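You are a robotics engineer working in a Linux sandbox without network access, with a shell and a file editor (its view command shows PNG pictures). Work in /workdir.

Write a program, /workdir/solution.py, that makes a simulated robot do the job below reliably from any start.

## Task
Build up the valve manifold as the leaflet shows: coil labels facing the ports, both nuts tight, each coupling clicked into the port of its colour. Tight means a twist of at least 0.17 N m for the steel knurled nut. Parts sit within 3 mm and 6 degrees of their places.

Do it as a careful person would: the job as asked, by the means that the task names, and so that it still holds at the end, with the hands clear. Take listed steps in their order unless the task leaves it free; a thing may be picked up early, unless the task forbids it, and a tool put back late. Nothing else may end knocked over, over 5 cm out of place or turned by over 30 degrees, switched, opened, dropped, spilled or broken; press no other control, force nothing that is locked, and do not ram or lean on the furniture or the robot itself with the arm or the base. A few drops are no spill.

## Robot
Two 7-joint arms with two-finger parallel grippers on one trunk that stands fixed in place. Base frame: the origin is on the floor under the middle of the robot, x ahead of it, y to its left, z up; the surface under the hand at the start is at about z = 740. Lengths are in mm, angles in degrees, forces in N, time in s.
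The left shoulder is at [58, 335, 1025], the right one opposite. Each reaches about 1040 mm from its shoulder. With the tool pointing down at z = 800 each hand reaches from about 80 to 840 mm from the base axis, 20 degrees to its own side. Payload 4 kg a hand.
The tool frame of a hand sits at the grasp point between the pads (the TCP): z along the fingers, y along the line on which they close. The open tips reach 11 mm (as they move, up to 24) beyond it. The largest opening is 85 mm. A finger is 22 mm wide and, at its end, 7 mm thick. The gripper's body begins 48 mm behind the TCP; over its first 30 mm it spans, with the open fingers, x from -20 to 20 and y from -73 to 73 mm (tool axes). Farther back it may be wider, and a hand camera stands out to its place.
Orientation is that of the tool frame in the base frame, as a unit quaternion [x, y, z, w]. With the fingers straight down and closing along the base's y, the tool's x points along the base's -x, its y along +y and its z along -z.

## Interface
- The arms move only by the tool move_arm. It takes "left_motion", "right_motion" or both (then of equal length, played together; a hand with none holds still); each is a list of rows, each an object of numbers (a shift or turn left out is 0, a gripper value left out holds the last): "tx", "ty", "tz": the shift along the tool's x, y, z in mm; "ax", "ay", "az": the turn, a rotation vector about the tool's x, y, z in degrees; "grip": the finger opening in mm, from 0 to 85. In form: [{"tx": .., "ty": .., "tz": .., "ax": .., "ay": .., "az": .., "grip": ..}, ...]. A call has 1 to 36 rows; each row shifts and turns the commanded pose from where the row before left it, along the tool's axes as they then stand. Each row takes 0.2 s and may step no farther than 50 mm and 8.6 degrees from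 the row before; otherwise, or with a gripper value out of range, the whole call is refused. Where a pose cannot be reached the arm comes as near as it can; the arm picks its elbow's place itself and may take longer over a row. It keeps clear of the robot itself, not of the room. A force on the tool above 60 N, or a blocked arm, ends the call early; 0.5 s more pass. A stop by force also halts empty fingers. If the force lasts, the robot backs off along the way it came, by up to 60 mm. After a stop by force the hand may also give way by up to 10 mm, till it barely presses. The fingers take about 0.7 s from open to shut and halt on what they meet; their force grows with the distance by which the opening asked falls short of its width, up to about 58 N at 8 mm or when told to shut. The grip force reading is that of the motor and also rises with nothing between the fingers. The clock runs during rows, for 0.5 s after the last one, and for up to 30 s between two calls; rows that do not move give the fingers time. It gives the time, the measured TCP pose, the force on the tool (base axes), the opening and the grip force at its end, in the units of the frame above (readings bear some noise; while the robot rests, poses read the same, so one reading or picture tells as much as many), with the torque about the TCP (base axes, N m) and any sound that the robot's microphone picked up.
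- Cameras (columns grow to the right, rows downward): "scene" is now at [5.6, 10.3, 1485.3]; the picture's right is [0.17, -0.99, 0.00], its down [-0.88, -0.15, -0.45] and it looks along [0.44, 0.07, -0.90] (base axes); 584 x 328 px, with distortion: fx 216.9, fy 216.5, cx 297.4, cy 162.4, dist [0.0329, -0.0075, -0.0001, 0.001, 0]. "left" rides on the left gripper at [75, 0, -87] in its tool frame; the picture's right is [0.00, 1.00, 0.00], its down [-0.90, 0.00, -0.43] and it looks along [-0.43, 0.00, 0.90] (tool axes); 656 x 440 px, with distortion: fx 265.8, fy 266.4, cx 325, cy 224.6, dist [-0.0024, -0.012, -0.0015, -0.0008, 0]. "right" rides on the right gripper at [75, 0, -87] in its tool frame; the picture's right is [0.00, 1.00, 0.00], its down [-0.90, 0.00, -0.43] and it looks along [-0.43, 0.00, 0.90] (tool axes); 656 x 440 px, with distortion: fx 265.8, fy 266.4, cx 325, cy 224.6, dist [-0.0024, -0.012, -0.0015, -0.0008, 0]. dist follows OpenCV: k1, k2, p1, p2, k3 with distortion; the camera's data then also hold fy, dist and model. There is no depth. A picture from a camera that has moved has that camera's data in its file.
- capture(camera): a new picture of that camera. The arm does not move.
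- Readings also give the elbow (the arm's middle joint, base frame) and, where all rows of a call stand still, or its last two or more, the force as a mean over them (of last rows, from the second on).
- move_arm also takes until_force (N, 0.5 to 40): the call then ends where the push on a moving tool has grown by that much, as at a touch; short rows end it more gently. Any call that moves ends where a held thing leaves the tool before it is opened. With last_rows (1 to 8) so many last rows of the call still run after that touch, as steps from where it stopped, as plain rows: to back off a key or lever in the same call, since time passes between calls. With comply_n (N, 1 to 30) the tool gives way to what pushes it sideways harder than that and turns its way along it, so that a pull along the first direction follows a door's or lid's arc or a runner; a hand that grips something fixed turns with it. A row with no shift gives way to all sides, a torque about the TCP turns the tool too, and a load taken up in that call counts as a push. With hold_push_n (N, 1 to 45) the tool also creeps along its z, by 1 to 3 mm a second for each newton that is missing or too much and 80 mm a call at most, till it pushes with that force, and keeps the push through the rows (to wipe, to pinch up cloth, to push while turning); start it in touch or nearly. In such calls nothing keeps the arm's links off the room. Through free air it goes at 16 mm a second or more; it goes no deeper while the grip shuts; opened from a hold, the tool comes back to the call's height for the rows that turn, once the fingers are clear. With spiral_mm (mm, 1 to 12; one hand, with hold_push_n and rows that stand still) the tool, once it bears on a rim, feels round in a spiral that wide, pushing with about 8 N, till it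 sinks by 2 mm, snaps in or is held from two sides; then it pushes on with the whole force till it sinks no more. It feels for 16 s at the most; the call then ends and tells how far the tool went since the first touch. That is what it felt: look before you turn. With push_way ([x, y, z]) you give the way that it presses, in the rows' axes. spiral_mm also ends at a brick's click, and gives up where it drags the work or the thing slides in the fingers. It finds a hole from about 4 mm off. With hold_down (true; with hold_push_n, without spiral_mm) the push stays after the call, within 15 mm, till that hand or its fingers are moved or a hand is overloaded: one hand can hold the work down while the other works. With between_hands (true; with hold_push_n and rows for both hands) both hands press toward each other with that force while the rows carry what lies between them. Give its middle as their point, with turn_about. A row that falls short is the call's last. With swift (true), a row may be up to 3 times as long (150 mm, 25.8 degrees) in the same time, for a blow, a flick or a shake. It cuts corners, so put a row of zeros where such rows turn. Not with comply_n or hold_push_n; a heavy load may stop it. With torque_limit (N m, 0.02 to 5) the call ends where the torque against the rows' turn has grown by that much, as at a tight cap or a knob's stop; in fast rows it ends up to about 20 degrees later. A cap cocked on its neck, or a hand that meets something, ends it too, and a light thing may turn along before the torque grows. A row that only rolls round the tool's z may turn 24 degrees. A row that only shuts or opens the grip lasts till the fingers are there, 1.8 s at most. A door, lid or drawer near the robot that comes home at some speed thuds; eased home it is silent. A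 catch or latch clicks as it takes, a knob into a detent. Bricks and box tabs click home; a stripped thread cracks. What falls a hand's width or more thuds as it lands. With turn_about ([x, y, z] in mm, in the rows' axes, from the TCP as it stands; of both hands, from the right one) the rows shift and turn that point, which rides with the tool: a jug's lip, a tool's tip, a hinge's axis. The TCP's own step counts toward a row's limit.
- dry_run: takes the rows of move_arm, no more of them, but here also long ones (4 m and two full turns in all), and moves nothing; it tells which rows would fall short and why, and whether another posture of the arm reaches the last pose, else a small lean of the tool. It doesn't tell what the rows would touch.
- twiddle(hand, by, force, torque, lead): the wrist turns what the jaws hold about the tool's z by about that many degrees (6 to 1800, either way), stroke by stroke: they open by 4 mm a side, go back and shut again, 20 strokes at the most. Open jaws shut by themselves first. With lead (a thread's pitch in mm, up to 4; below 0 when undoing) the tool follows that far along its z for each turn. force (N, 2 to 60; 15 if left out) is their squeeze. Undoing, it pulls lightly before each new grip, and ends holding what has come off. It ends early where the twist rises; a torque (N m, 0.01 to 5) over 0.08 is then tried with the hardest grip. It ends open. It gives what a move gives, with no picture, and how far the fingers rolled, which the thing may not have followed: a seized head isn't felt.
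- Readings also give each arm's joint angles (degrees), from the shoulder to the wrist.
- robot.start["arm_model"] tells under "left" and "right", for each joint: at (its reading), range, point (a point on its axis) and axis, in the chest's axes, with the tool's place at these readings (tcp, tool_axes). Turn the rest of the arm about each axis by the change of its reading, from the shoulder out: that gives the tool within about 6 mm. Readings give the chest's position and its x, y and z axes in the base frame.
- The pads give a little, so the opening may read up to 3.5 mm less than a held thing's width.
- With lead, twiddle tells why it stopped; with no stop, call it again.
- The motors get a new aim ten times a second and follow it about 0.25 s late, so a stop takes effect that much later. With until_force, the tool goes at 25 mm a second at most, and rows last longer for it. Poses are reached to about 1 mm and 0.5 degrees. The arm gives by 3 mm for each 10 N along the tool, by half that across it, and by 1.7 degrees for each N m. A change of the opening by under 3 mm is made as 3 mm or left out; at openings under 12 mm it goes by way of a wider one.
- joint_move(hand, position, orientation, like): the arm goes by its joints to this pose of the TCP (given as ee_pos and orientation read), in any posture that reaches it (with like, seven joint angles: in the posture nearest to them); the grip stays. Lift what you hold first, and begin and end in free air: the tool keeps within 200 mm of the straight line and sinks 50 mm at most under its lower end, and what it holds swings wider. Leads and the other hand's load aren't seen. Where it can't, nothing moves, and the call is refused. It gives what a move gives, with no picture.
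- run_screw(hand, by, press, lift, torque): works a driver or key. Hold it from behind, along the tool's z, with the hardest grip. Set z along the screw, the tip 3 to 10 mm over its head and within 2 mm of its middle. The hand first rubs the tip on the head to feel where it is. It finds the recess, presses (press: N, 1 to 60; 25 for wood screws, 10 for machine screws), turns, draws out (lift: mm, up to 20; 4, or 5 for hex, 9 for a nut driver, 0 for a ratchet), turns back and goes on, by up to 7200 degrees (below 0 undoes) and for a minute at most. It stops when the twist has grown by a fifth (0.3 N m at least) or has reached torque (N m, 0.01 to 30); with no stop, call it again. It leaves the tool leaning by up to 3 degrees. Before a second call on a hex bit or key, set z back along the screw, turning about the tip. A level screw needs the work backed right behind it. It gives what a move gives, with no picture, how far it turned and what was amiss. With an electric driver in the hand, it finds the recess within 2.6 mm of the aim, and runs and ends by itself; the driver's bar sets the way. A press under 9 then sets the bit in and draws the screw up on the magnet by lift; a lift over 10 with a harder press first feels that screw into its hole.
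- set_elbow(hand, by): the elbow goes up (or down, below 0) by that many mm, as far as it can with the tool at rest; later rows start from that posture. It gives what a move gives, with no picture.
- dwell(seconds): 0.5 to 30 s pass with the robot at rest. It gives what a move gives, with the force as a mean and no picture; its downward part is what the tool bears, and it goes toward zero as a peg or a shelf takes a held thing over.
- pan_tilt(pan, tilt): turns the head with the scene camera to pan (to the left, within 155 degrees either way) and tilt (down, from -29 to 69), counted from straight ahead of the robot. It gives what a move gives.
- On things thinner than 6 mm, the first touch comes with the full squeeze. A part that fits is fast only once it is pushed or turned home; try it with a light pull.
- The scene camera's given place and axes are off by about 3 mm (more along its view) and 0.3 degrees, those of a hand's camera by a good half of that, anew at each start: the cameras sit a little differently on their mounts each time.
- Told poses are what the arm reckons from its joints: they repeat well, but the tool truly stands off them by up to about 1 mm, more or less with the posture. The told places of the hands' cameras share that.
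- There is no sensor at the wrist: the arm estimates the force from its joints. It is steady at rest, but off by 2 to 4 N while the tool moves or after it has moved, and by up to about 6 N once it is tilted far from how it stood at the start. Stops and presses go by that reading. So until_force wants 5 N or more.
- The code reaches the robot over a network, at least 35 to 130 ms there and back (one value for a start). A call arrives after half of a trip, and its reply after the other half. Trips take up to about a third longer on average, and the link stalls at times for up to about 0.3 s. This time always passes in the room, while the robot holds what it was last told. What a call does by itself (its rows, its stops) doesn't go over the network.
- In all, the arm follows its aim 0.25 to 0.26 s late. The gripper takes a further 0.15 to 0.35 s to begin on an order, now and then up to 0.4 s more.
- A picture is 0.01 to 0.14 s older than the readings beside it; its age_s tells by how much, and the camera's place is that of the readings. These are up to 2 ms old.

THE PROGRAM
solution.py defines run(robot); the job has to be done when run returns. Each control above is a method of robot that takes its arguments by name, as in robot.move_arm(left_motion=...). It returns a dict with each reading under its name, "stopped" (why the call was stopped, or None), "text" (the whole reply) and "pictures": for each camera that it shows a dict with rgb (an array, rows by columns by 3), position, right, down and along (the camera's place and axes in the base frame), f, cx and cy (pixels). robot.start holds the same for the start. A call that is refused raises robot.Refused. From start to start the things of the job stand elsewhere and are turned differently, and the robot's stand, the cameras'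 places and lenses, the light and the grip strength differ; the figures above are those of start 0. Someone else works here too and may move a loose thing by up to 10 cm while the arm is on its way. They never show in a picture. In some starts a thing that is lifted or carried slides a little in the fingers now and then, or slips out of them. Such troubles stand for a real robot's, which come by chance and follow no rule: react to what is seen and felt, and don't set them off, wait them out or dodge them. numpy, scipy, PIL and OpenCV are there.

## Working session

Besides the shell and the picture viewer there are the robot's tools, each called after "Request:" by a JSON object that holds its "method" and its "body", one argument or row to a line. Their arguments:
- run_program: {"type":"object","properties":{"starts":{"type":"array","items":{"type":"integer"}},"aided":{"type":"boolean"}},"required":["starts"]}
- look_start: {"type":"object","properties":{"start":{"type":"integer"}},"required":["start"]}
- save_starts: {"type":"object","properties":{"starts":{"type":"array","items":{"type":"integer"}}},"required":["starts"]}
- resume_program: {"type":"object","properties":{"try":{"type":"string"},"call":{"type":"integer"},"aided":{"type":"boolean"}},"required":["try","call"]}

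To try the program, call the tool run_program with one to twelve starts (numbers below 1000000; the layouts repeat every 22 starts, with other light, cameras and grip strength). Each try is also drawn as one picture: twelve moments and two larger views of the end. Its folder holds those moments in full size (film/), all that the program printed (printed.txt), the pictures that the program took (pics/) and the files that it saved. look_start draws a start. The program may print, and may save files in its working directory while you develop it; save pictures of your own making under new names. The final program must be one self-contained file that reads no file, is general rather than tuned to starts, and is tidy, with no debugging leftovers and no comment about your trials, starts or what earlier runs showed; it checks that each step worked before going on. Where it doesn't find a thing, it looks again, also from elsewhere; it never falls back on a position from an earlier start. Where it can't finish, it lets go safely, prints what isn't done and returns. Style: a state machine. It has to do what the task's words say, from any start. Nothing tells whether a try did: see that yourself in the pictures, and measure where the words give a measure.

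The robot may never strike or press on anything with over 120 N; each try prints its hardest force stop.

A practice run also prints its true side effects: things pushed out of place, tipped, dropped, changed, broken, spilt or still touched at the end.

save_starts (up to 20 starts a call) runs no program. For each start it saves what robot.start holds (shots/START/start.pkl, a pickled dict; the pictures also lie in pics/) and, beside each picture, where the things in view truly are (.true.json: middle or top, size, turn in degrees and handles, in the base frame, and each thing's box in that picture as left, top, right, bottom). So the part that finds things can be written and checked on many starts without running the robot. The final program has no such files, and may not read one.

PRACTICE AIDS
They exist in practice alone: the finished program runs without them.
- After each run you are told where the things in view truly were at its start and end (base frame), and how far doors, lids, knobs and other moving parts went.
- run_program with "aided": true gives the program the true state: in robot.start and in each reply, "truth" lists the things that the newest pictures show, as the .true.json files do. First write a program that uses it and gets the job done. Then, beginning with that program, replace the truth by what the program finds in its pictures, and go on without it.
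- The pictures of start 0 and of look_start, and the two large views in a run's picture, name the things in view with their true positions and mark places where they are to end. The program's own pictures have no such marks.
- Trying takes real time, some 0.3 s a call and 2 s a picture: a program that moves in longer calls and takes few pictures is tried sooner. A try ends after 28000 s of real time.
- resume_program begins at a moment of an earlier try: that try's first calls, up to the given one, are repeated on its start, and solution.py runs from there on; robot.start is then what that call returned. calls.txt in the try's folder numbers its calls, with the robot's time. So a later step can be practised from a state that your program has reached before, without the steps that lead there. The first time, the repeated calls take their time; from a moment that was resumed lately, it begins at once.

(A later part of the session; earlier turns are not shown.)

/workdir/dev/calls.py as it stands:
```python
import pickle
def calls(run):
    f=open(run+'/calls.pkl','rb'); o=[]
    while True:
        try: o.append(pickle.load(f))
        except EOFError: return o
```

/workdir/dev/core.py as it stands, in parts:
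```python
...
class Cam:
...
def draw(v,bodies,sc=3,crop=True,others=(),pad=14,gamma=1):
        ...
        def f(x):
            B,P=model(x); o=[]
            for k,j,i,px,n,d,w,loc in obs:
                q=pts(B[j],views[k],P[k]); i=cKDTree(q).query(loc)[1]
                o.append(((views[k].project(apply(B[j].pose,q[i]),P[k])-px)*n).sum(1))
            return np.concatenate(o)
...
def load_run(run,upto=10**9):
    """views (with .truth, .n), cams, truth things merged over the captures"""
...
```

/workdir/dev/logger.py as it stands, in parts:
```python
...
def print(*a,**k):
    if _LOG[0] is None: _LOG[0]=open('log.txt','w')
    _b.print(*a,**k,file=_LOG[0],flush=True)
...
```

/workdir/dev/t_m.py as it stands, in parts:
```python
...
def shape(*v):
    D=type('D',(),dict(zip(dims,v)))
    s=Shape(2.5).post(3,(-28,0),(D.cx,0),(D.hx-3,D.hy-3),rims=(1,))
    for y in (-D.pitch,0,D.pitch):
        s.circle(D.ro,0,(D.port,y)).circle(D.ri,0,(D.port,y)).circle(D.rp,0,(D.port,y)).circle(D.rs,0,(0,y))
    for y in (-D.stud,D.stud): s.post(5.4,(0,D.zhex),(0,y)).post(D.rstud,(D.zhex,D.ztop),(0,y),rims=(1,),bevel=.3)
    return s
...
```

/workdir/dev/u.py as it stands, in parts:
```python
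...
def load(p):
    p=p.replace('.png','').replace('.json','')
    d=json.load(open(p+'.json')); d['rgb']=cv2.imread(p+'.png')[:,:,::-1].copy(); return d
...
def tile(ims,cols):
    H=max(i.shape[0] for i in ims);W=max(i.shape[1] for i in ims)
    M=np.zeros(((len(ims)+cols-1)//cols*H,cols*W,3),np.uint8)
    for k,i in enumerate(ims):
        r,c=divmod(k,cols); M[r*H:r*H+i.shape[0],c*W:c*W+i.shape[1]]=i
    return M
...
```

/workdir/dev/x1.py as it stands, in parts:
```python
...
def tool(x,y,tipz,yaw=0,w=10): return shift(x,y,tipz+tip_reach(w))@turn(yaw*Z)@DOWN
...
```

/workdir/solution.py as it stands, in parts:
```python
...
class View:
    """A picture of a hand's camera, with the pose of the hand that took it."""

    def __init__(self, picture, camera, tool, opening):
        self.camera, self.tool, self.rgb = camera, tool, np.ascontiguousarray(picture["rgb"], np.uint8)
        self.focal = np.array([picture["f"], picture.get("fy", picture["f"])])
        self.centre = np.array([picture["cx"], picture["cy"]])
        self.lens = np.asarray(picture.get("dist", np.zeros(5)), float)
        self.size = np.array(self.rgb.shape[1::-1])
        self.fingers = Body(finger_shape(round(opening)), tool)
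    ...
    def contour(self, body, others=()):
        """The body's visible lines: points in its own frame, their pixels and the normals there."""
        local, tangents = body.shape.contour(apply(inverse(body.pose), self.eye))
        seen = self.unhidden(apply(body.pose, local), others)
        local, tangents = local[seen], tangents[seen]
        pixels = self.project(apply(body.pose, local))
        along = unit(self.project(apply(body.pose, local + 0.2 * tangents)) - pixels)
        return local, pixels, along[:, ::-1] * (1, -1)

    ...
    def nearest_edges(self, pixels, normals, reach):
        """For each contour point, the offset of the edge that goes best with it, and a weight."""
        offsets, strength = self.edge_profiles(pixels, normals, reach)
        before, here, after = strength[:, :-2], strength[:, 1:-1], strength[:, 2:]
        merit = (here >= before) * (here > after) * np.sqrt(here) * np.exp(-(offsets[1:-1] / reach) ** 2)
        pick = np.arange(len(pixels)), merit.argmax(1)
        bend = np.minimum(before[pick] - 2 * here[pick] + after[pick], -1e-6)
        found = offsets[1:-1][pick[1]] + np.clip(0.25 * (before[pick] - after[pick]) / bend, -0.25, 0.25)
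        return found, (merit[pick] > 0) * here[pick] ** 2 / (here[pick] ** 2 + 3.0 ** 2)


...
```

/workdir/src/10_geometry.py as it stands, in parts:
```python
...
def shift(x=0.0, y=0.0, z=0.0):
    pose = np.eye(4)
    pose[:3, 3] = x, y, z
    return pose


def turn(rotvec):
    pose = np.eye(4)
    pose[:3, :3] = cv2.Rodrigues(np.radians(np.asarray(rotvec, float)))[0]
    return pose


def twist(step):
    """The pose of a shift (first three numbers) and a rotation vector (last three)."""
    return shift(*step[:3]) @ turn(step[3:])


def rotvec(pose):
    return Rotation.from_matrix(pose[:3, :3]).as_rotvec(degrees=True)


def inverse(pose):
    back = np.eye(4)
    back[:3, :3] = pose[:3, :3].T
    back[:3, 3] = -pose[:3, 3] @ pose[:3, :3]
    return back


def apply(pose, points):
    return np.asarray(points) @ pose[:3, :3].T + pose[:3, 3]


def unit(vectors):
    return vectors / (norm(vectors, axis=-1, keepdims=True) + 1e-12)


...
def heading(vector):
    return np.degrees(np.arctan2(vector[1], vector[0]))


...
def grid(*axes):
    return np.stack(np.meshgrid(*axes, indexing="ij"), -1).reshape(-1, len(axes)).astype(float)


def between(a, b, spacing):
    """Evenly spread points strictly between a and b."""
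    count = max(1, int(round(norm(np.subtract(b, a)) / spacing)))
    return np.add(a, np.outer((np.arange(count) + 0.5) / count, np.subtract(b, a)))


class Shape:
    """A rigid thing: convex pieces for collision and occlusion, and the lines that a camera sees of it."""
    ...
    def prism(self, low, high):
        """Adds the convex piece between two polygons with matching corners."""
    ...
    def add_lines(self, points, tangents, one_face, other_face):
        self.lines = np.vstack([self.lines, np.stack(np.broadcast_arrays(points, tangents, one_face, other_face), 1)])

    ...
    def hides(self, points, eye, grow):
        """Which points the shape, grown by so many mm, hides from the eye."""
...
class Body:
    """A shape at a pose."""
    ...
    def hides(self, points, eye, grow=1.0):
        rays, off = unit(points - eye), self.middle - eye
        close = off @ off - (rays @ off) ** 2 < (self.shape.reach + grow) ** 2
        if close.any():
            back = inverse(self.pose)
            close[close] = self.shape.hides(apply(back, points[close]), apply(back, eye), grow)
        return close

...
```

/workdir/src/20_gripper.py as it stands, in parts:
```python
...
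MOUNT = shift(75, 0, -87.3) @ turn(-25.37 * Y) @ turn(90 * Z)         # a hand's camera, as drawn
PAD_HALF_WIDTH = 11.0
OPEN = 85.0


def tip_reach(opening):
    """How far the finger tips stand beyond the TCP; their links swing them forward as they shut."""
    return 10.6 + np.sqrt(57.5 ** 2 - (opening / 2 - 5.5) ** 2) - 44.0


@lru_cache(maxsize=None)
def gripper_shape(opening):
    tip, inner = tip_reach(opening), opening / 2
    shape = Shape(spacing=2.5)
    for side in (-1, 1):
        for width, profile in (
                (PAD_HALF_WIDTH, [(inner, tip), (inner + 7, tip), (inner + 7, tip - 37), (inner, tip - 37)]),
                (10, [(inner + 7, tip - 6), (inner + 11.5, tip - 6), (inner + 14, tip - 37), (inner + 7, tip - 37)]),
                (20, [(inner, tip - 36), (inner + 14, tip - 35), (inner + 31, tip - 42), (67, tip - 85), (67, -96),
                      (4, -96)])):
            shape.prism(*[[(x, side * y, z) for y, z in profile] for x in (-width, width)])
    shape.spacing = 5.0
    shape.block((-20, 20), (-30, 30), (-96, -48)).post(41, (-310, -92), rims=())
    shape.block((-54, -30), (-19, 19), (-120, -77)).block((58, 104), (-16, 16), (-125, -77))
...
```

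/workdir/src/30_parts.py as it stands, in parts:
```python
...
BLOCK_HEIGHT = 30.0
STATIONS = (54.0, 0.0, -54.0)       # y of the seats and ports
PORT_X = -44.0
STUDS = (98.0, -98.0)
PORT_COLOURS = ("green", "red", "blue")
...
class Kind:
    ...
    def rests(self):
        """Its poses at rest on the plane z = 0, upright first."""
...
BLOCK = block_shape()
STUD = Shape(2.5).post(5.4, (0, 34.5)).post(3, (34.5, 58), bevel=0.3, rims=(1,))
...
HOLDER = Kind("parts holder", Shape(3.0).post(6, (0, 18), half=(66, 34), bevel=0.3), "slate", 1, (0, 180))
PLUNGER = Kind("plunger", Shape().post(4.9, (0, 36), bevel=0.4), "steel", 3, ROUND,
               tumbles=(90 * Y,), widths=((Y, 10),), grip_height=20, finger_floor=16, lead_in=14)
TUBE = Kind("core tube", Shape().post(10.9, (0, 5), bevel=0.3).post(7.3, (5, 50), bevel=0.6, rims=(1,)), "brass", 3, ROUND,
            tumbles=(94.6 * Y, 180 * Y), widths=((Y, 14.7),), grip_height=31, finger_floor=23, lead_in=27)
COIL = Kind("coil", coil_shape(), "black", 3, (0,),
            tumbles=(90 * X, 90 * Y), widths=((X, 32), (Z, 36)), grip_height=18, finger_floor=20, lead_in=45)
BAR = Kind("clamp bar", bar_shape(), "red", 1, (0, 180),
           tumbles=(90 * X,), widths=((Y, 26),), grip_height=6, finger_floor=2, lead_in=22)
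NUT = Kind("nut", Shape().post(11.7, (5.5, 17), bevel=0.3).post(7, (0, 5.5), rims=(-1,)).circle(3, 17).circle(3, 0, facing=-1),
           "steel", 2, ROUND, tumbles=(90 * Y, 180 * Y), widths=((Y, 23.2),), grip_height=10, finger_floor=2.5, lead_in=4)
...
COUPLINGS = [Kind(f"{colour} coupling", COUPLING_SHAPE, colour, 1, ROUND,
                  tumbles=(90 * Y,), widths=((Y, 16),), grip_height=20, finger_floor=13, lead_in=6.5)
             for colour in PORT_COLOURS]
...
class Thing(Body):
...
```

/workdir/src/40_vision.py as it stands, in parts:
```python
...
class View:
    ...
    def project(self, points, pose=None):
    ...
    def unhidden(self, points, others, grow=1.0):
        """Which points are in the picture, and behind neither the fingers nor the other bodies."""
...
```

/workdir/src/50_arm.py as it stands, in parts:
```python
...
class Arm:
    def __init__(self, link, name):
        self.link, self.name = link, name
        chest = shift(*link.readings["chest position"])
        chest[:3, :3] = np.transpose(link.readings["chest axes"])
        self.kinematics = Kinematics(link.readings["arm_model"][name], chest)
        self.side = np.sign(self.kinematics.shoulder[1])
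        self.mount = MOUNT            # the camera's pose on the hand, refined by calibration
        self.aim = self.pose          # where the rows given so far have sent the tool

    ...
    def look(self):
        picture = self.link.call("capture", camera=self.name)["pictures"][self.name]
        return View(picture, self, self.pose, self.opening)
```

View /workdir/view/a.png

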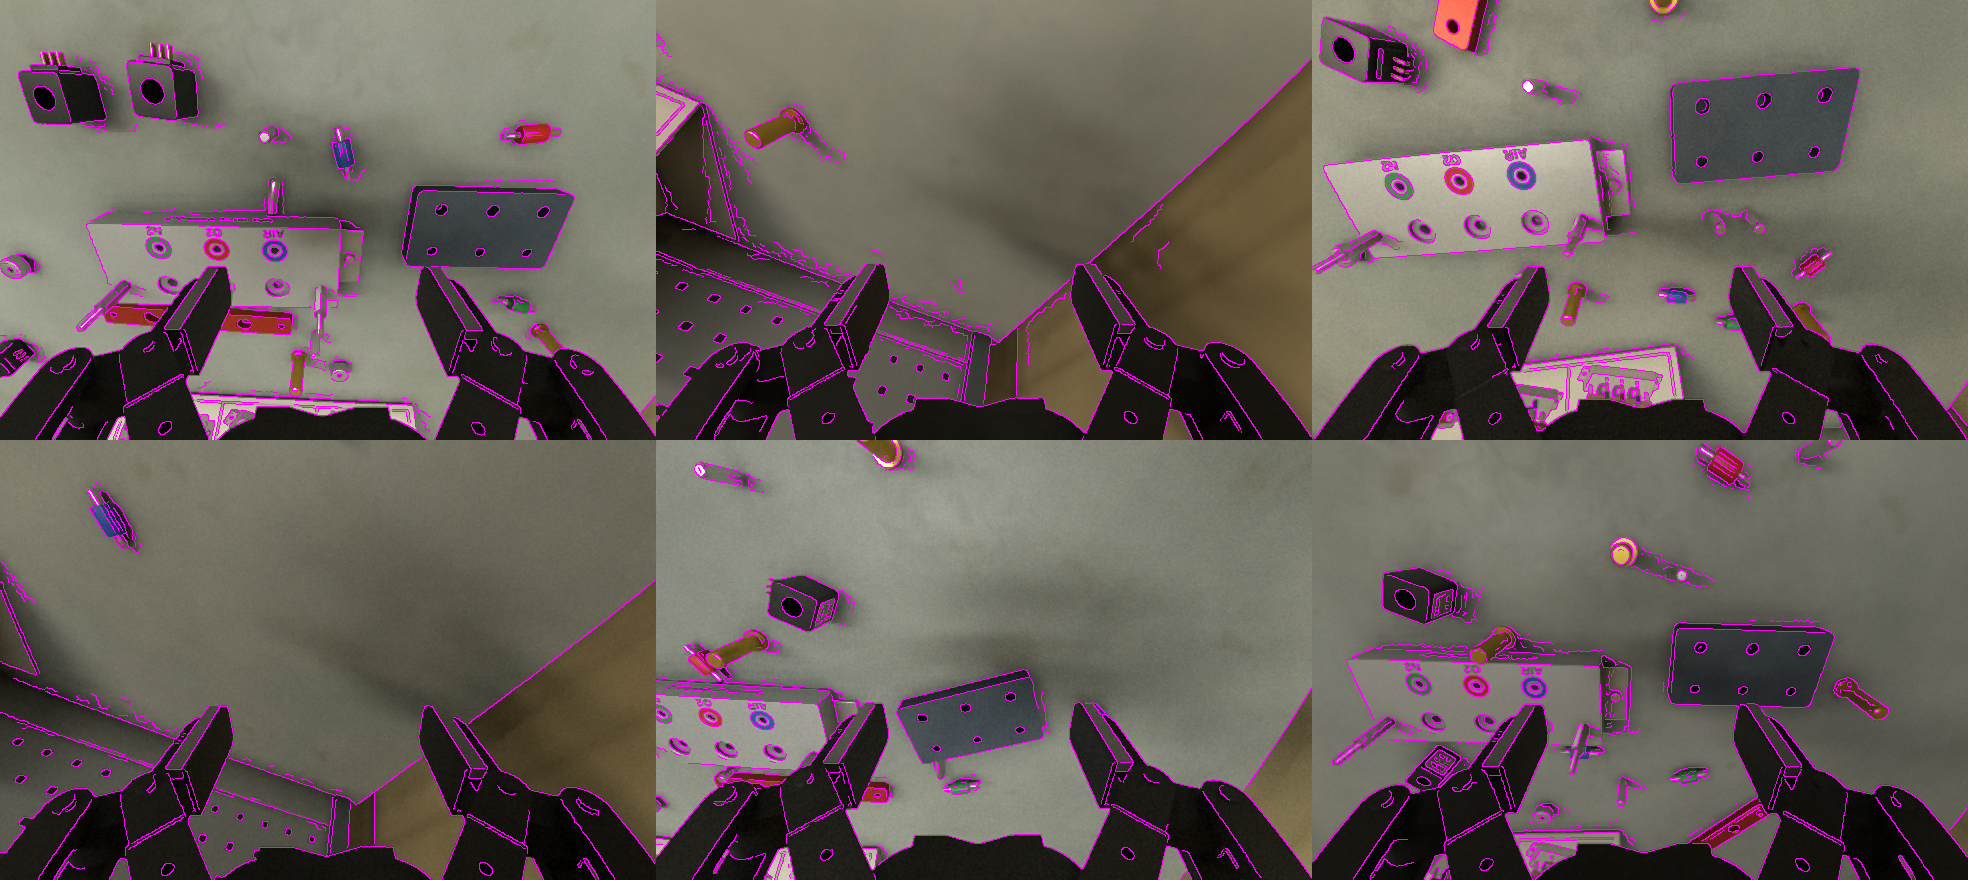

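```bash
cd /workdir && cat >> dev/core.py <<'E'
TRUE_KINDS={'valve plunger':PLUNGER,'brass core tube':TUBE,'black solenoid coil':COIL,'red clamp bar':BAR,'steel knurled nut':NUT,'valve parts holder':HOLDER,**{k.colour+' outlet coupling':k for k in COUPLINGS}}
def true_things(T):
    out=[]
    for t in T:
        k=TRUE_KINDS.get(t['name'])
        if k is None: continue
        c=t['centre']
        if t['tilt']>45: P=shift(c[0],c[1],740)@turn((t['yaw']+180)*Z)@k.rests[1]
        else: P=shift(c[0],c[1],t['foot_top_z'][0])@turn(t['yaw']*Z)@shift(0,-6.5*(k is COIL))
        out.append(Thing(k,P))
    return out
def true_leaflet(T):
    t=[t for t in T if 'leaflet' in t['name']][0]
    return shift(*t['centre'][:2],740)@turn((t['yaw']+90)*Z)@shift(-96)
RUNS=(0,2,3,5,7,9,10,11,12,18,20,21)
E
cat > dev/t_c.py <<'E'
from core import *
S={}
for run in RUNS:
    V,c,T=load_run(f'runs/014_start{run}'); th=true_things(T)
    for v in V:
        s=v.smooth; px=s[::4,::4].reshape(-1,3); val=px.mean(1); ok=(val>45)&(np.ptp(px,axis=1)<.3*val)
        grey=np.median(px[ok],0); S.setdefault('grey',[]).append(grey)
        for t in th:
            p=apply(t.pose,t.shape.middle*(0,0,1))[None]
            if norm(p-v.eye)<400 and v.unhidden(p,[o for o in th if o is not t],4)[0]:
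                q=v.project(p)[0].round().astype(int); S.setdefault(t.kind.name,[]).append(s[q[1],q[0]]/grey)
print('grey',np.percentile(S.pop('grey'),[0,10,50,90,100],axis=0).T)
for k,a in S.items():
    a=np.array(a,np.float32); h=cv2.cvtColor(a[None],cv2.COLOR_RGB2HSV)[0]; h[:,0]=(h[:,0]+60)%360-60
    print(k.ljust(15),len(a),*np.percentile(h,[5,20,50,80,95],axis=0).T)
E
python3 dev/t_c.py
```

```text
grey [[ 97.42 113.31 130.29 153.13 178.77]
 [ 94.69 110.83 129.43 151.05 179.52]
 [ 82.98  96.32 114.14 134.39 159.12]]
plunger         207 [  6.25  33.47  50.97 101.74 206.35] [0.01 0.01 0.02 0.05 0.1 ] [0.61 0.71 0.8  0.87 0.98]
red coupling    66 [0.12 1.15 2.08 2.82 3.4 ] [0.58 0.64 0.72 0.77 0.8 ] [0.94 1.08 1.27 1.38 1.52]
green coupling  69 [130.43 131.77 132.91 134.   134.51] [0.46 0.51 0.57 0.61 0.63] [0.72 0.82 0.98 1.06 1.15]
parts holder    82 [217.45 219.23 220.69 222.8  224.48] [0.17 0.19 0.2  0.23 0.25] [0.51 0.59 0.67 0.75 0.87]
core tube       198 [39.   40.82 41.68 42.37 43.01] [0.64 0.7  0.72 0.74 0.76] [0.61 0.68 0.76 0.84 1.4 ]
coil            201 [-40.96  -8.83  26.53 214.98 275.54] [0.02 0.03 0.05 0.1  0.17] [0.1  0.19 0.27 0.37 0.68]
blue coupling   67 [221.16 221.74 222.55 223.7  224.43] [0.54 0.61 0.69 0.71 0.73] [0.95 1.05 1.21 1.35 1.46]
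nut             128 [-43.92 -20.82  21.58 242.43 274.74] [0.02 0.03 0.04 0.09 0.12] [0.27 0.73 1.03 1.46 1.93]
clamp bar       69 [-38.84  -3.43   4.28 233.22 261.01] [0.02 0.03 0.07 0.47 0.75] [0.37 0.43 0.52 0.65 0.85]
```

```bash
cd /workdir && python3 - <<'E'
import re
p='src/20_gripper.py'; s=open(p).read()
s=s[:s.index('@lru_cache(maxsize=None)\ndef finger_shape')]+'''@lru_cache(maxsize=None)
def finger_shape(opening):
    """The part of the gripper that its own camera sees, with the edges of the pads."""
    shape = Shape(spacing=5.0)
    for corners in gripper_shape(opening).corners[:7]:
        shape.prism(*np.split(corners, 2))
    for side, edge in product((-1, 1), PAD_EDGES):
        a, b = (np.array(edge) + (0, opening / 2, tip_reach(opening))) * (1, side, 1)
        shape.add_lines(between(a, b, 1.0), unit(b - a), X, X)
    return shape


'''
s=s.replace('OPEN = 85.0\n','''PAD_EDGES = (((-11, 0, -10), (-11, 0, -36)), ((11, 6.45, -9), (11, 6.45, -36)), ((-5, 0, -3.3), (5, 0, -3.3)),
             ((-11, 0.7, -37.3), (-11, 3, -37.3)), ((11, 2, -37.3), (11, 5.5, -37.3)), ((9.9, 1, -4.8), (9.9, 5.5, -4.8)))
OPEN = 85.0
''')
open(p,'w').write(s)
p='src/50_arm.py'; s=open(p).read()
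s=s.replace('''        self.mount = MOUNT            # the camera's pose on the hand, refined by calibration
''','''        self.camera = Body(None, MOUNT)        # in the tool's frame
''').replace("return View(picture, self, self.pose, self.opening)","return View(picture, self.camera, self.pose, self.opening)").replace("self.aim = self.pose          # where","self.aim = self.pose                   # where")
open(p,'w').write(s)
p='dev/core.py'; s=open(p).read(); s=s.replace('.mount','.pose'); open(p,'w').write(s)
E
cat > src/40_vision.py <<'E'
# ---------------------------------------------------------------- pictures and model fitting

EDGE_WAYS = 8
COLOURS = {                         # least and most hue, saturation and brightness, with the bench as white
    "red": ((-20, 0.35, 0.15), (15, 1, 9)), "green": ((100, 0.25, 0.15), (165, 1, 9)),
    "blue": ((200, 0.38, 0.15), (245, 1, 9)), "brass": ((28, 0.35, 0.15), (58, 1, 9)),
    "slate": ((195, 0.1, 0.2), (245, 0.38, 9)), "black": ((-60, 0, 0), (300, 0.4, 0.48)),
    "steel": ((-60, 0, 0), (300, 0.2, 9))}


class View:
    """A picture of a hand's camera, with the pose of the hand that took it."""

    def __init__(self, picture, camera, tool, opening):
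        self.camera, self.tool, self.rgb = camera, tool, np.ascontiguousarray(picture["rgb"], np.uint8)
        self.focal = np.array([picture["f"], picture.get("fy", picture["f"])])
        self.centre = np.array([picture["cx"], picture["cy"]])
        self.lens = np.asarray(picture.get("dist", np.zeros(5)), float)
        self.size = np.array(self.rgb.shape[1::-1])
        self.fingers = Body(finger_shape(round(opening)), tool)

    @property
    def pose(self):
        return self.tool @ self.camera.pose

    @property
    def eye(self):
        return self.pose[:3, 3]

    @cached_property
    def smooth(self):
        return cv2.GaussianBlur(self.rgb.astype(np.float32), (0, 0), 0.8)

    @cached_property
    def grey(self):
        """The colour of the bench in this picture."""
        samples = self.smooth[::4, ::4].reshape(-1, 3)
        brightness = samples.mean(1)
        plain = (brightness > 0.35 * np.percentile(brightness, 80)) & (np.ptp(samples, axis=1) < 0.3 * brightness)
        return np.median(samples[plain] if plain.any() else samples, 0) + 1

    @cached_property
    def edge_distances(self):
        """For each direction of edges, how far each pixel is from one, in quarter pixels."""
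        dx, dy = cv2.Sobel(self.smooth, cv2.CV_32F, 1, 0), cv2.Sobel(self.smooth, cv2.CV_32F, 0, 1)
        xx, yy, xy = (np.einsum("ijk,ijk->ij", a, b) for a, b in ((dx, dx), (dy, dy), (dx, dy)))
        strength = np.sqrt(xx + yy)
        strength *= 20 / max(np.median(strength[::3, ::3]), 5)
        way = np.arctan2(*(cv2.GaussianBlur(part, (0, 0), 0.7) for part in (2 * xy, xx - yy))) / 2
        edges = cv2.Canny(np.int16(strength * np.cos(way)), np.int16(strength * np.sin(way)), 40, 80, L2gradient=True) > 0
        blanks = (~edges | (np.abs(np.cos(way - k * np.pi / EDGE_WAYS)) < 0.92) for k in range(EDGE_WAYS))
        return np.uint8([np.minimum(255, 4 * cv2.distanceTransform(np.uint8(blank), cv2.DIST_L2, 3)) for blank in blanks])

    def project(self, points):
        local = apply(inverse(self.pose), points)
        depth = np.maximum(local[..., 2], 1e-3)
        x, y = np.clip(local[..., 0] / depth, -1.7, 1.7), np.clip(local[..., 1] / depth, -1.3, 1.3)
        k1, k2, p1, p2, k3 = self.lens
        r2 = x * x + y * y
        bend = 1 + r2 * (k1 + r2 * (k2 + r2 * k3))
        return np.stack([x * bend + 2 * p1 * x * y + p2 * (r2 + 2 * x * x),
                         y * bend + 2 * p2 * x * y + p1 * (r2 + 2 * y * y)], -1) * self.focal + self.centre

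    def scale(self, point):
        """Pixels per mm at the point."""
        return self.focal[0] / max(50, apply(inverse(self.pose), point)[2])

    def within(self, pixels, border=3):
        return ((pixels > border) & (pixels < self.size - 1 - border)).all(-1)

    def index(self, pixels):
        whole = np.clip(pixels + 0.5, 0, self.size - 1).astype(int)
        return whole[..., 1], whole[..., 0]

    def unhidden(self, points, others):
        """Which points are in the picture and behind none of the bodies."""
        seen, eye = self.within(self.project(points)), self.eye
        for body in others:
            if seen.any():
                seen[seen] = ~body.hides(points[seen], eye)
        return seen

    def shows(self, colour, points):
        """At which points the picture has that colour. Steel differs from the bench only by the edges round it."""
        rows, columns = self.index(self.project(points))
        hsv = cv2.cvtColor(np.float32(self.smooth[rows, columns] / self.grey)[None], cv2.COLOR_RGB2HSV)[0]
        hsv[:, 0] = (hsv[:, 0] + 60) % 360 - 60
        match = ((hsv >= COLOURS[colour][0]) & (hsv <= COLOURS[colour][1])).all(1)
        if colour == "steel":
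            match &= self.edge_distances[:, rows, columns].min(0) / 4 < 7 * self.focal[0] / norm(points - self.eye, axis=1)
        return match

    def contour(self, body, others):
        """The body's visible lines: points in its own frame, their pixels and the normals there."""
        local, tangents = body.shape.contour(apply(inverse(body.pose), self.eye))
        seen = self.unhidden(apply(body.pose, local), [other for other in (self.fingers, *others) if other is not body])
        local, tangents = local[seen], tangents[seen]
        pixels = self.project(apply(body.pose, local))
        along = unit(self.project(apply(body.pose, local + 0.2 * tangents)) - pixels)
        return local, pixels, along[:, ::-1] * (1, -1)

    def edge_hits(self, body, others, shifts, slack):
        """For each shift of the body, how many points of its contour lie on edges, and how many are in view."""
        local, _, normals = self.contour(body, others)
        pixels = self.project(apply(body.pose, local) + shifts[:, None])
        ways = np.round(np.arctan2(normals[:, 1], normals[:, 0]) * EDGE_WAYS / np.pi).astype(int) % EDGE_WAYS
        miss = self.edge_distances[(ways, *self.index(pixels))] / (4 * np.hypot(2, slack * self.scale(body.middle)))
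        seen = self.within(pixels)
        return (seen * np.maximum(0, 1 - miss ** 2)).sum(1), seen.sum(1)

    def nearest_edges(self, pixels, normals, reach):
        """For each contour point, the offset of the edge that goes best with it, and a weight."""
        offsets = np.arange(-reach - 1, reach + 1.1, 0.5)
        spots = (pixels[:, None, None] + normals[:, None, None] * offsets[:, None]
                 + (normals[:, ::-1] * (1, -1))[:, None, None] * np.array([-1.5, 0, 1.5])[:, None, None])
        values = cv2.remap(self.smooth, np.float32(spots).reshape(len(pixels), -1, 2), None, cv2.INTER_LINEAR,
                           borderMode=cv2.BORDER_REPLICATE).reshape(len(pixels), 3, len(offsets), 3).mean(1)
        strength, offsets = norm(values[:, 2:] - values[:, :-2], axis=2), offsets[2:-2]
        before, here, after = strength[:, :-2], strength[:, 1:-1], strength[:, 2:]
        merit = (here >= before) * (here > after) * np.sqrt(here) * np.exp(-(offsets / reach) ** 2)
        pick = np.arange(len(pixels)), merit.argmax(1)
        bend = np.minimum(before[pick] - 2 * here[pick] + after[pick], -1e-6)
        found = offsets[pick[1]] + np.clip(0.25 * (before[pick] - after[pick]) / bend, -0.25, 0.25)
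        return found, (merit[pick] > 0) * here[pick] ** 2 / (here[pick] ** 2 + 5.0 ** 2)


def best_views(views, point, others, count=6):
    """The nearest views that have the point in plain sight."""
    clear = [view for view in views if view.unhidden(point[None], (view.fingers, *others))[0]]
    return sorted(clear, key=lambda view: norm(view.eye - point))[:count]


def support(body, views, others, shifts=np.zeros((1, 3)), slack=0.5):
    """For each shift of the body, the share of its contour that lies within about slack mm of an edge."""
    hits, seen = np.sum([np.zeros((2, len(shifts)))] + [view.edge_hits(body, others, shifts, slack) for view in views], 0)
    return hits / (seen + 10)


def colour_share(colour, points, views, others):
    """For each point, the share of the views that show the colour there, the near ones counting most."""
    votes, voters = np.zeros((2, len(points)))
    for view in views:
        seen = view.unhidden(points, (view.fingers, *others))
        if seen.any():
            weight = (300 / norm(points[seen] - view.eye, axis=1)) ** 2
            votes[seen] += weight * view.shows(colour, points[seen])
            voters[seen] += weight
    return votes / (voters + 0.1)


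class Play:
    """The freedom of some bodies to move as one: likely shifts and turns along the axes of a frame."""

    def __init__(self, bodies, frame, spread):
        self.bodies, self.frame = bodies, frame
        self.ways = np.diag(spread)[np.nonzero(spread)]
        self.poses = [inverse(frame) @ body.pose for body in bodies]

    def take_up(self, amounts):
        moved = self.frame @ twist(amounts @ self.ways)
        for body, pose in zip(self.bodies, self.poses):
            body.pose = moved @ pose


def adjust(plays, sightings, others, reaches):
    """Takes up the plays till, for each sighting (view, body), the body's contour lies on the picture's edges."""
    ends = np.cumsum([len(play.ways) for play in plays])
    amounts = np.zeros(ends[-1])

    def motion(amounts):
        for play, share in zip(plays, np.split(amounts, ends)):
            play.take_up(share)
        return np.concatenate([((view.project(apply(body.pose, local)) - pixels) * normals).sum(1)
                               for view, body, local, pixels, normals in contours])

    for reach in reaches:
        contours = [(view, body, *view.contour(body, others)) for view, body in sightings]
        contours = [contour for contour in contours if len(contour[-1])]
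        if not contours:
            return
        wanted, trust = np.hstack([view.nearest_edges(pixels, normals, reach) for view, _, _, pixels, normals in contours])
        rates = np.stack([motion(amounts + 0.01 * way) / 0.01 for way in np.eye(len(amounts))], 1)
        step = np.zeros(len(amounts))
        for scale in np.geomspace(reach, 0.4 + reach / 5, 6):
            weighted = rates.T * trust / (1 + ((wanted - rates @ step) / scale) ** 2) ** 2
            step = np.linalg.solve(weighted @ rates + np.eye(len(step)), weighted @ wanted - amounts)
        amounts += step
        motion(amounts)


E
cat > src/45_bench.py <<'E'
# ---------------------------------------------------------------- what is on the bench

CELL = 3.0                          # of the grids on which things are sought
PROBE_HEIGHT = 6.0                  # each part is solid at this height, however it lies


def patches(cells, mask):
    """The cells of each connected patch of the mask."""
    count, labels = cv2.connectedComponents(np.uint8(mask))
    return [cells[labels == label] for label in range(1, count)]


def find_pads(camera, views):
    """Sets the camera's place on its hand roughly, from where it sees the pads."""
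    views, shifts = views[:4], grid(*[np.arange(-7, 7.1, 1.4)] * 3)
    score = sum(support(view.fingers, [view], (), shifts @ view.tool[:3, :3].T, 1.0) for view in views)
    camera.pose = shift(*-shifts[score.argmax()]) @ camera.pose
    adjust([Play([camera], camera.pose, (3, 3, 3, 0, 0, 0))], [(view, view.fingers) for view in views], (), (3, 2, 2))


class Bench:
    def __init__(self):
        self.height, self.wall = 740.0, 490.0
        self.manifold, self.ports = [], {}
        self.things = []

    def cells(self, low, high, height):
        xs, ys = (np.arange(a, b, CELL) for a, b in zip(low, high))
        return grid(xs, ys, [self.height + height]).reshape(len(xs), len(ys), 3)

    def find_manifold(self, views):
        """Looks for three coloured rings in a row."""
        cells = self.cells((400, -450), (820, 200), BLOCK_HEIGHT)
        spots = []
        for colour in PORT_COLOURS:
            share = colour_share(colour, cells.reshape(-1, 3), views, ()).reshape(cells.shape[:2])
            spots.append([(patch.mean(0), colour) for patch in patches(cells, cv2.blur(share, (7, 7)) > 0.3)])
        found = []
        for trio in product(*spots):
            for row in permutations(trio):
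                (left, middle, right), colours = zip(*row)
                if abs(norm(left - right) - 2 * STATIONS[0]) < 12 and norm(left + right - 2 * middle) < 16:
                    block = Body(BLOCK, shift(*middle) @ turn((heading(left - right) - 90) * Z) @ shift(-PORT_X))
                    near = best_views(views, middle, (), 8)
                    adjust([Play([block], block.pose, (4, 4, 4, 0, 0, 3))], list(product(near, [block])), (), (5, 3, 2))
                    found.append((support(block, near, ())[0], block, colours))
        print([round(f[0],2) for f in found])
        score, block, colours = max(found, key=lambda entry: entry[0], default=(0, None, None))
        if score > 0.4:
            self.manifold = [block] + [Body(STUD, block.pose @ shift(y=y)) for y in STUDS]
            self.ports = dict(zip(colours, STATIONS))

E
cat > dev/t_cal.py <<'E'
from core import *
out={}
for run in RUNS:
    V,c,T=load_run(f'runs/014_start{run}'); th=true_things(T); t0=time.time()
    told={h:c[h].pose for h in c}
    def d(h): D=inverse(MOUNT)@c[h].pose; return np.r_[c[h].pose[:3,3]-MOUNT[:3,3],rotvec(D)]
    t_={h:d(h) for h in c}
    for h in c: c[h].pose=MOUNT; find_pads(c[h],[v for v in V if v.camera is c[h]])
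    p={h:d(h) for h in c}; t1=time.time()
    B=Bench(); B.find_manifold(V); t2=time.time()
    m=B.manifold[0]; print(run,m.pose[:3,3],heading(m.pose[:3,0]).round(2),B.ports,round(t1-t0,1),round(t2-t1,1))
    th=[t for t in th if t.kind in (COIL,BAR,HOLDER,NUT,TUBE)]; O=th+B.manifold
    for t in th: adjust([Play([t],t.pose,(2,2,2,0,0,2))],[(v,t) for v in best_views(V,t.middle,())],O,(3,2))
    S=[(v,b) for b in O for v in best_views(V,b.middle+Z*b.shape.extent[2],(),10)]
    adjust([Play([c[h]],c[h].pose,(3,3,3,.3,.3,.3)) for h in c]+[Play(B.manifold,m.pose,(3,3,3,0,0,1))]+[Play([t],t.pose,(2,2,2,0,0,2*(len(t.kind.spins)<3))) for t in th],S,O,(2,2,1.5))
    print('    ',m.pose[:3,3],np.array([t.pose[2,3]-740 for t in th]))
    for h in c: print('   ',h[0],t_[h],p[h][:3],d(h),d(h)[:3]-p[h][:3])
    out[run]={h:c[h].pose for h in c}
pickle.dump(out,open('dev/mounts.pkl','wb'))
E
time python3 dev/t_cal.py
```

```text
[np.float64(0.37), np.float64(0.87)]
0 [ 616.91 -110.15  773.28] 0.06 {'blue': 54.0, 'red': 0.0, 'green': -54.0} 0.4 1.3
     [ 617.12 -110.39  771.21] [1.1  0.76 1.27 0.65 1.11 1.21 1.08 1.49 1.05 1.51]
    l [-1.1   0.2  -0.2  -0.02 -0.03 -0.03] [ 1.76  0.12 -7.09] [ 2.79 -0.35 -4.59 -0.42 -0.04  0.13] [ 1.03 -0.47  2.49]
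    r [ 0.4   0.4   0.    0.01 -0.06  0.  ] [ 0.3   2.92 -5.34] [ 0.61  3.05 -3.01 -0.14 -0.06 -0.06] [0.31 0.13 2.33]
[np.float64(0.37), np.float64(0.89)]
2 [ 616.61 -210.75  773.31] -0.05 {'blue': 54.0, 'red': 0.0, 'green': -54.0} 0.4 1.3
     [ 616.64 -210.24  771.27] [ 1.05  1.54  1.15  1.08  0.94  1.08  1.33 -6.26  0.75  1.56]
    l [-0.6  -0.6  -0.3  -0.08 -0.13  0.04] [-0.38  0.55 -4.47] [ 0.8  -0.02 -2.29 -0.3   0.2  -0.14] [ 1.19 -0.57  2.18]
    r [ 0.1   0.22 -0.1  -0.09 -0.14 -0.03] [-0.66  0.   -2.87] [ 0.22  0.66 -0.48 -0.2  -0.02 -0.03] [0.88 0.66 2.39]
[np.float64(0.38), np.float64(0.87)]
3 [ 617.08 -109.92  773.22] 0.09 {'blue': 54.0, 'red': 0.0, 'green': -54.0} 0.5 1.3
     [ 616.9  -109.21  771.58] [1.58 1.42 1.57 1.06 1.25 1.43 1.44 1.82 1.43 2.13]
    l [ 0.53  0.87 -0.05 -0.07 -0.06  0.04] [ 1.51  1.56 -4.49] [ 2.62  1.67 -2.61 -0.21  0.14 -0.21] [1.11 0.11 1.88]
    r [ 0.13  0.05  0.25 -0.13 -0.08  0.09] [-0.08 -0.05 -3.44] [ 0.12  0.75 -1.94  0.06 -0.02  0.02] [0.2 0.8 1.5]
[np.float64(0.35), np.float64(0.88)]
5 [ 666.25 -110.11  773.62] -0.04 {'blue': 54.0, 'red': 0.0, 'green': -54.0} 0.4 1.1
     [ 666.97 -109.39  771.1 ] [1.08 0.88 0.83 0.93 0.56 0.74 1.27 0.94 1.01 1.45]
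    l [ 0.23  0.95 -0.05 -0.01 -0.08 -0.1 ] [-1.88 -0.37 -3.69] [-1.32  1.15 -0.98 -0.17 -0.02 -0.03] [0.56 1.52 2.71]
    r [ 0.13 -0.23 -0.05  0.01 -0.12 -0.1 ] [-1.82  1.14 -4.46] [-1.22  1.95 -1.68 -0.3   0.   -0.05] [0.59 0.81 2.78]
[np.float64(0.34), np.float64(0.88)]
7 [ 667.15 -211.06  772.73] -0.08 {'blue': 54.0, 'red': 0.0, 'green': -54.0} 0.3 1.1
     [ 666.71 -210.45  770.71] [0.   0.88 1.44 0.56 0.87 0.84 0.48 0.46 0.64 0.7 ]
    l [ 0.2  -0.73 -0.1  -0.14 -0.07 -0.04] [ 0.83  1.82 -4.65] [ 0.22  1.62 -3.16  0.08  0.16 -0.09] [-0.62 -0.19  1.49]
    r [ 0.1   0.15 -0.2  -0.19  0.03 -0.07] [-0.43 -0.04 -3.5 ] [ 0.28 -0.17 -0.93 -0.05  0.12  0.03] [ 0.71 -0.13  2.57]
[np.float64(0.37), np.float64(0.84)]
9 [ 617.03 -209.72  773.68] -0.08 {'blue': 54.0, 'red': 0.0, 'green': -54.0} 0.4 1.2
     [ 616.7  -209.72  772.19] [-2.31  1.79  1.79  1.72  2.21  1.73  1.71 -1.51  2.45  2.23]
    l [ 1.1  -0.2   0.2  -0.17 -0.09 -0.06] [-1.74 -0.26 -1.77] [-1.27  0.2  -0.49  0.1   0.02 -0.04] [0.46 0.47 1.28]
    r [-0.1  -0.1   0.   -0.14 -0.06 -0.04] [-1.66 -1.45 -2.16] [-0.82 -0.87 -0.73 -0.12 -0.14 -0.19] [0.84 0.58 1.43]
[np.float64(0.36), np.float64(0.85)]
10 [ 616.34 -211.09  773.13] -0.11 {'blue': 54.0, 'red': 0.0, 'green': -54.0} 0.4 1.2
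     [ 616.55 -209.88  771.91] [0.99 1.53 1.69 1.64 2.62 1.77 1.99 1.81 2.   1.58]
    l [ 0.97  0.57 -0.05 -0.18  0.08 -0.14] [-0.59 -0.93 -1.64] [ 1.1  -1.32  0.19 -0.5  -0.17  0.15] [ 1.68 -0.39  1.83]
    r [-0.1  -0.45  0.3  -0.18  0.13 -0.12] [-1.08  2.62 -5.58] [ 0.05  2.33 -3.75 -0.24  0.31 -0.12] [ 1.13 -0.29  1.83]
[np.float64(0.36), np.float64(0.84)]
11 [ 617.3  -159.24  774.22] -0.01 {'blue': 54.0, 'red': 0.0, 'green': -54.0} 0.4 1.1
     [ 616.98 -159.87  772.53] [ 2.2   2.14  2.43  2.13  2.37  2.28  2.25 -2.53  2.39  2.64]
    l [ 0.53  1.   -0.15 -0.07  0.04 -0.01] [-0.35  2.5  -4.33] [ 0.28  2.82 -3.   -0.06  0.01  0.12] [0.63 0.31 1.33]
    r [-0.27 -0.23 -0.15 -0.11  0.06 -0.02] [-0.48  0.71 -2.34] [ 0.26  0.84 -0.54 -0.13 -0.18 -0.25] [0.73 0.13 1.79]
[np.float64(0.33), np.float64(0.84)]
12 [ 666.25 -210.44  772.61] -0.02 {'blue': 54.0, 'red': 0.0, 'green': -54.0} 0.3 1.2
     [ 666.82 -209.45  771.05] [0.89 0.79 0.99 1.29 0.66 0.8  1.16 1.04 1.07 1.  ]
    l [ 0.7  -0.5   0.   -0.07 -0.04 -0.03] [-1.37 -0.09 -2.35] [-0.78  0.48  0.39 -0.11 -0.08 -0.14] [0.6  0.57 2.74]
    r [-0.8   0.13  0.1  -0.08  0.05 -0.01] [ 1.39 -0.94 -5.08] [ 2.04  0.49 -3.08 -0.24 -0.05  0.07] [0.65 1.44 2.  ]
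[np.float64(0.37), np.float64(0.88)]
18 [ 666.38 -159.78  773.43] -0.09 {'blue': 54.0, 'red': 0.0, 'green': -54.0} 0.4 1.0
     [ 666.44 -159.48  770.52] [ 0.39  0.05  0.52 -0.19  0.24 -0.24  0.16  0.54  0.16  1.03]
    l [ 0.4   0.75 -0.2  -0.1   0.06 -0.02] [-0.72  1.09 -4.82] [ 0.5   0.56 -2.76 -0.05  0.18 -0.01] [ 1.23 -0.53  2.06]
    r [ 0.33 -0.4   0.05 -0.11  0.04 -0.  ] [-2.66 -0.19 -1.39] [-1.35  0.24  1.68 -0.35  0.01 -0.05] [1.32 0.43 3.06]
[np.float64(0.34), np.float64(0.86)]
20 [ 666.59 -159.53  773.96] 0.08 {'blue': 54.0, 'red': 0.0, 'green': -54.0} 0.4 1.0
     [ 666.95 -159.21  771.02] [0.55 1.4  0.8  1.36 0.68 0.86 1.13 0.64 1.28 1.28]
    l [ 0.93 -0.15 -0.05 -0.07 -0.07  0.06] [-1.46 -0.33 -1.56] [ 0.23 -0.26  1.28 -0.1   0.05  0.07] [1.69 0.08 2.84]
    r [-0.78 -0.3  -0.35 -0.03  0.03  0.04] [ 1.34 -1.04 -4.22] [ 2.46 -0.22 -1.05 -0.35 -0.08  0.02] [1.12 0.82 3.17]
[np.float64(0.35), np.float64(0.83)]
21 [ 716.33 -210.73  774.23] -0.08 {'blue': 54.0, 'red': 0.0, 'green': -54.0} 0.3 1.1
     [ 717.19 -210.86  769.99] [-0.77 -0.26  0.49 -0.2  -0.23  0.12  0.05 -4.66  0.29 -0.4 ]
    l [-0.6   0.37  0.2  -0.07 -0.08 -0.  ] [-1.93 -0.32 -3.62] [-1.65 -1.62 -0.61  0.1  -0.15 -0.11] [ 0.28 -1.3   3.02]
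    r [ 0.73 -0.1   0.05 -0.11 -0.05  0.03] [-2.56 -0.1   2.  ] [-1.32  0.    6.28 -0.37 -0.06 -0.1 ] [1.24 0.1  4.27]
real	0m38.014s
user	0m52.707s
sys	0m0.895s
```

```bash
cd /workdir && sed -i '/print(\[round/d' src/45_bench.py && cat > dev/t_cal2.py <<'E'
from core import *
M=pickle.load(open('dev/mounts.pkl','rb')); out={}; R=[]; ims=[]
for run in RUNS:
    V,c,T=load_run(f'runs/014_start{run}'); th=true_things(T)
    for h in c: c[h].pose=M[run][h]
    def d(h): D=inverse(MOUNT)@c[h].pose; return np.r_[c[h].pose[:3,3]-MOUNT[:3,3],rotvec(D)]
    B=Bench(); B.find_manifold(V); m=B.manifold[0]; dz=770-m.pose[2,3]
    for b in B.manifold: b.pose=shift(z=dz)@b.pose
    th=[t for t in th if t.kind in (COIL,BAR,HOLDER,NUT,TUBE)]; O=th+B.manifold
    for t in th: adjust([Play([t],t.pose,(2,2,0,0,0,2))],[(v,t) for v in best_views(V,t.middle,())],O,(3,2))
    S=[(v,b) for b in O for v in best_views(V,b.middle+Z*b.shape.extent[2],(),10)]
    adjust([Play([c[h]],c[h].pose,(3,3,3,.3,.3,.3)) for h in c]+[Play(B.manifold,m.pose,(3,3,0,0,0,1))]+[Play([t],t.pose,(.3,.3,0,0,0,2*(len(t.kind.spins)<3))) for t in th],S,O,(3,2,2,1.5))
    print(run,m.pose[:3,3],d('left'),d('right'))
    out[run]={h:c[h].pose for h in c}
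    for h in c:
        vs=[v for v in V if v.camera is c[h]]; v=vs[0]; v.rgb=np.median([x.rgb for x in vs],0).astype(np.uint8); v.__dict__.pop('smooth',None)
        loc,px,n=v.contour(v.fingers,()); o,w=v.nearest_edges(px,n,4); R.append(o[:,None]*n)
    if run in (0,5): ims.append(draw(v,[v.fingers],5,gamma=.6))
pickle.dump(out,open('dev/mounts.pkl','wb'))
R=np.array(R)
for i in range(0,len(loc),3): print(loc[i],np.median(R[:,i],0),R[:,i].std(0))
cv2.imwrite('view/a.png',u.tile(ims,1))
E
time python3 dev/t_cal2.py
```

```text
0 [ 617.29 -110.38  770.  ] [ 2.66 -0.19 -3.45 -0.43 -0.05  0.11] [ 0.6   3.19 -1.94 -0.17 -0.09 -0.07]
2 [ 616.79 -210.38  770.  ] [ 0.62 -0.06 -1.15 -0.3   0.19 -0.15] [ 0.02  0.6   0.72 -0.19 -0.03 -0.02]
3 [ 617.14 -109.23  770.  ] [ 2.45  1.96 -1.08 -0.24  0.1  -0.21] [-0.13  0.8  -0.61  0.08 -0.03  0.03]
5 [ 667.19 -109.47  770.  ] [-1.03  1.13  0.19 -0.29 -0.02 -0.03] [-1.51  1.98 -0.81 -0.28 -0.02 -0.04]
7 [ 666.92 -210.5   770.  ] [ 0.02  1.59 -2.44  0.08  0.15 -0.09] [ 0.19 -0.08 -0.34 -0.06  0.1   0.03]
9 [ 617.07 -209.87  770.  ] [-1.75  0.13  1.04  0.17  0.06 -0.03] [-1.36 -0.92  1.08 -0.06 -0.14 -0.19]
10 [ 616.89 -210.06  770.  ] [ 0.96 -1.53  1.81 -0.53 -0.16  0.15] [-0.14  2.21 -2.09 -0.27  0.32 -0.12]
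11 [ 617.33 -159.94  770.  ] [-0.08  3.11 -0.71 -0.03 -0.01  0.09] [ 0.09  0.8   1.54 -0.16 -0.18 -0.23]
12 [ 667.02 -209.57  770.  ] [-0.47  0.09  1.06 -0.21  0.02 -0.13] [ 1.94  0.48 -2.15 -0.25 -0.06  0.07]
18 [ 666.58 -159.48  770.  ] [ 0.34  0.89 -2.02 -0.05  0.11 -0.04] [-1.55  0.45  1.86 -0.31 -0.03 -0.07]
20 [ 667.17 -159.3   770.  ] [ 0.28 -0.46  2.4  -0.18  0.07  0.09] [ 2.31 -0.2  -0.1  -0.37 -0.09  0.03]
21 [ 717.2  -210.83  770.  ] [-1.5  -1.68 -0.92  0.09 -0.14 -0.11] [-1.31 -0.01  6.25 -0.37 -0.05 -0.1 ]Traceback (most recent call last):
  File "/workdir/dev/t_cal2.py", line 20, in <module>
    R=np.array(R)
ValueError: setting an array element with a sequence. The requested array has an inhomogeneous shape after 1 dimensions. The detected shape was (24,) + inhomogeneous part.

real	0m36.216s
user	0m52.391s
sys	0m0.440s
```

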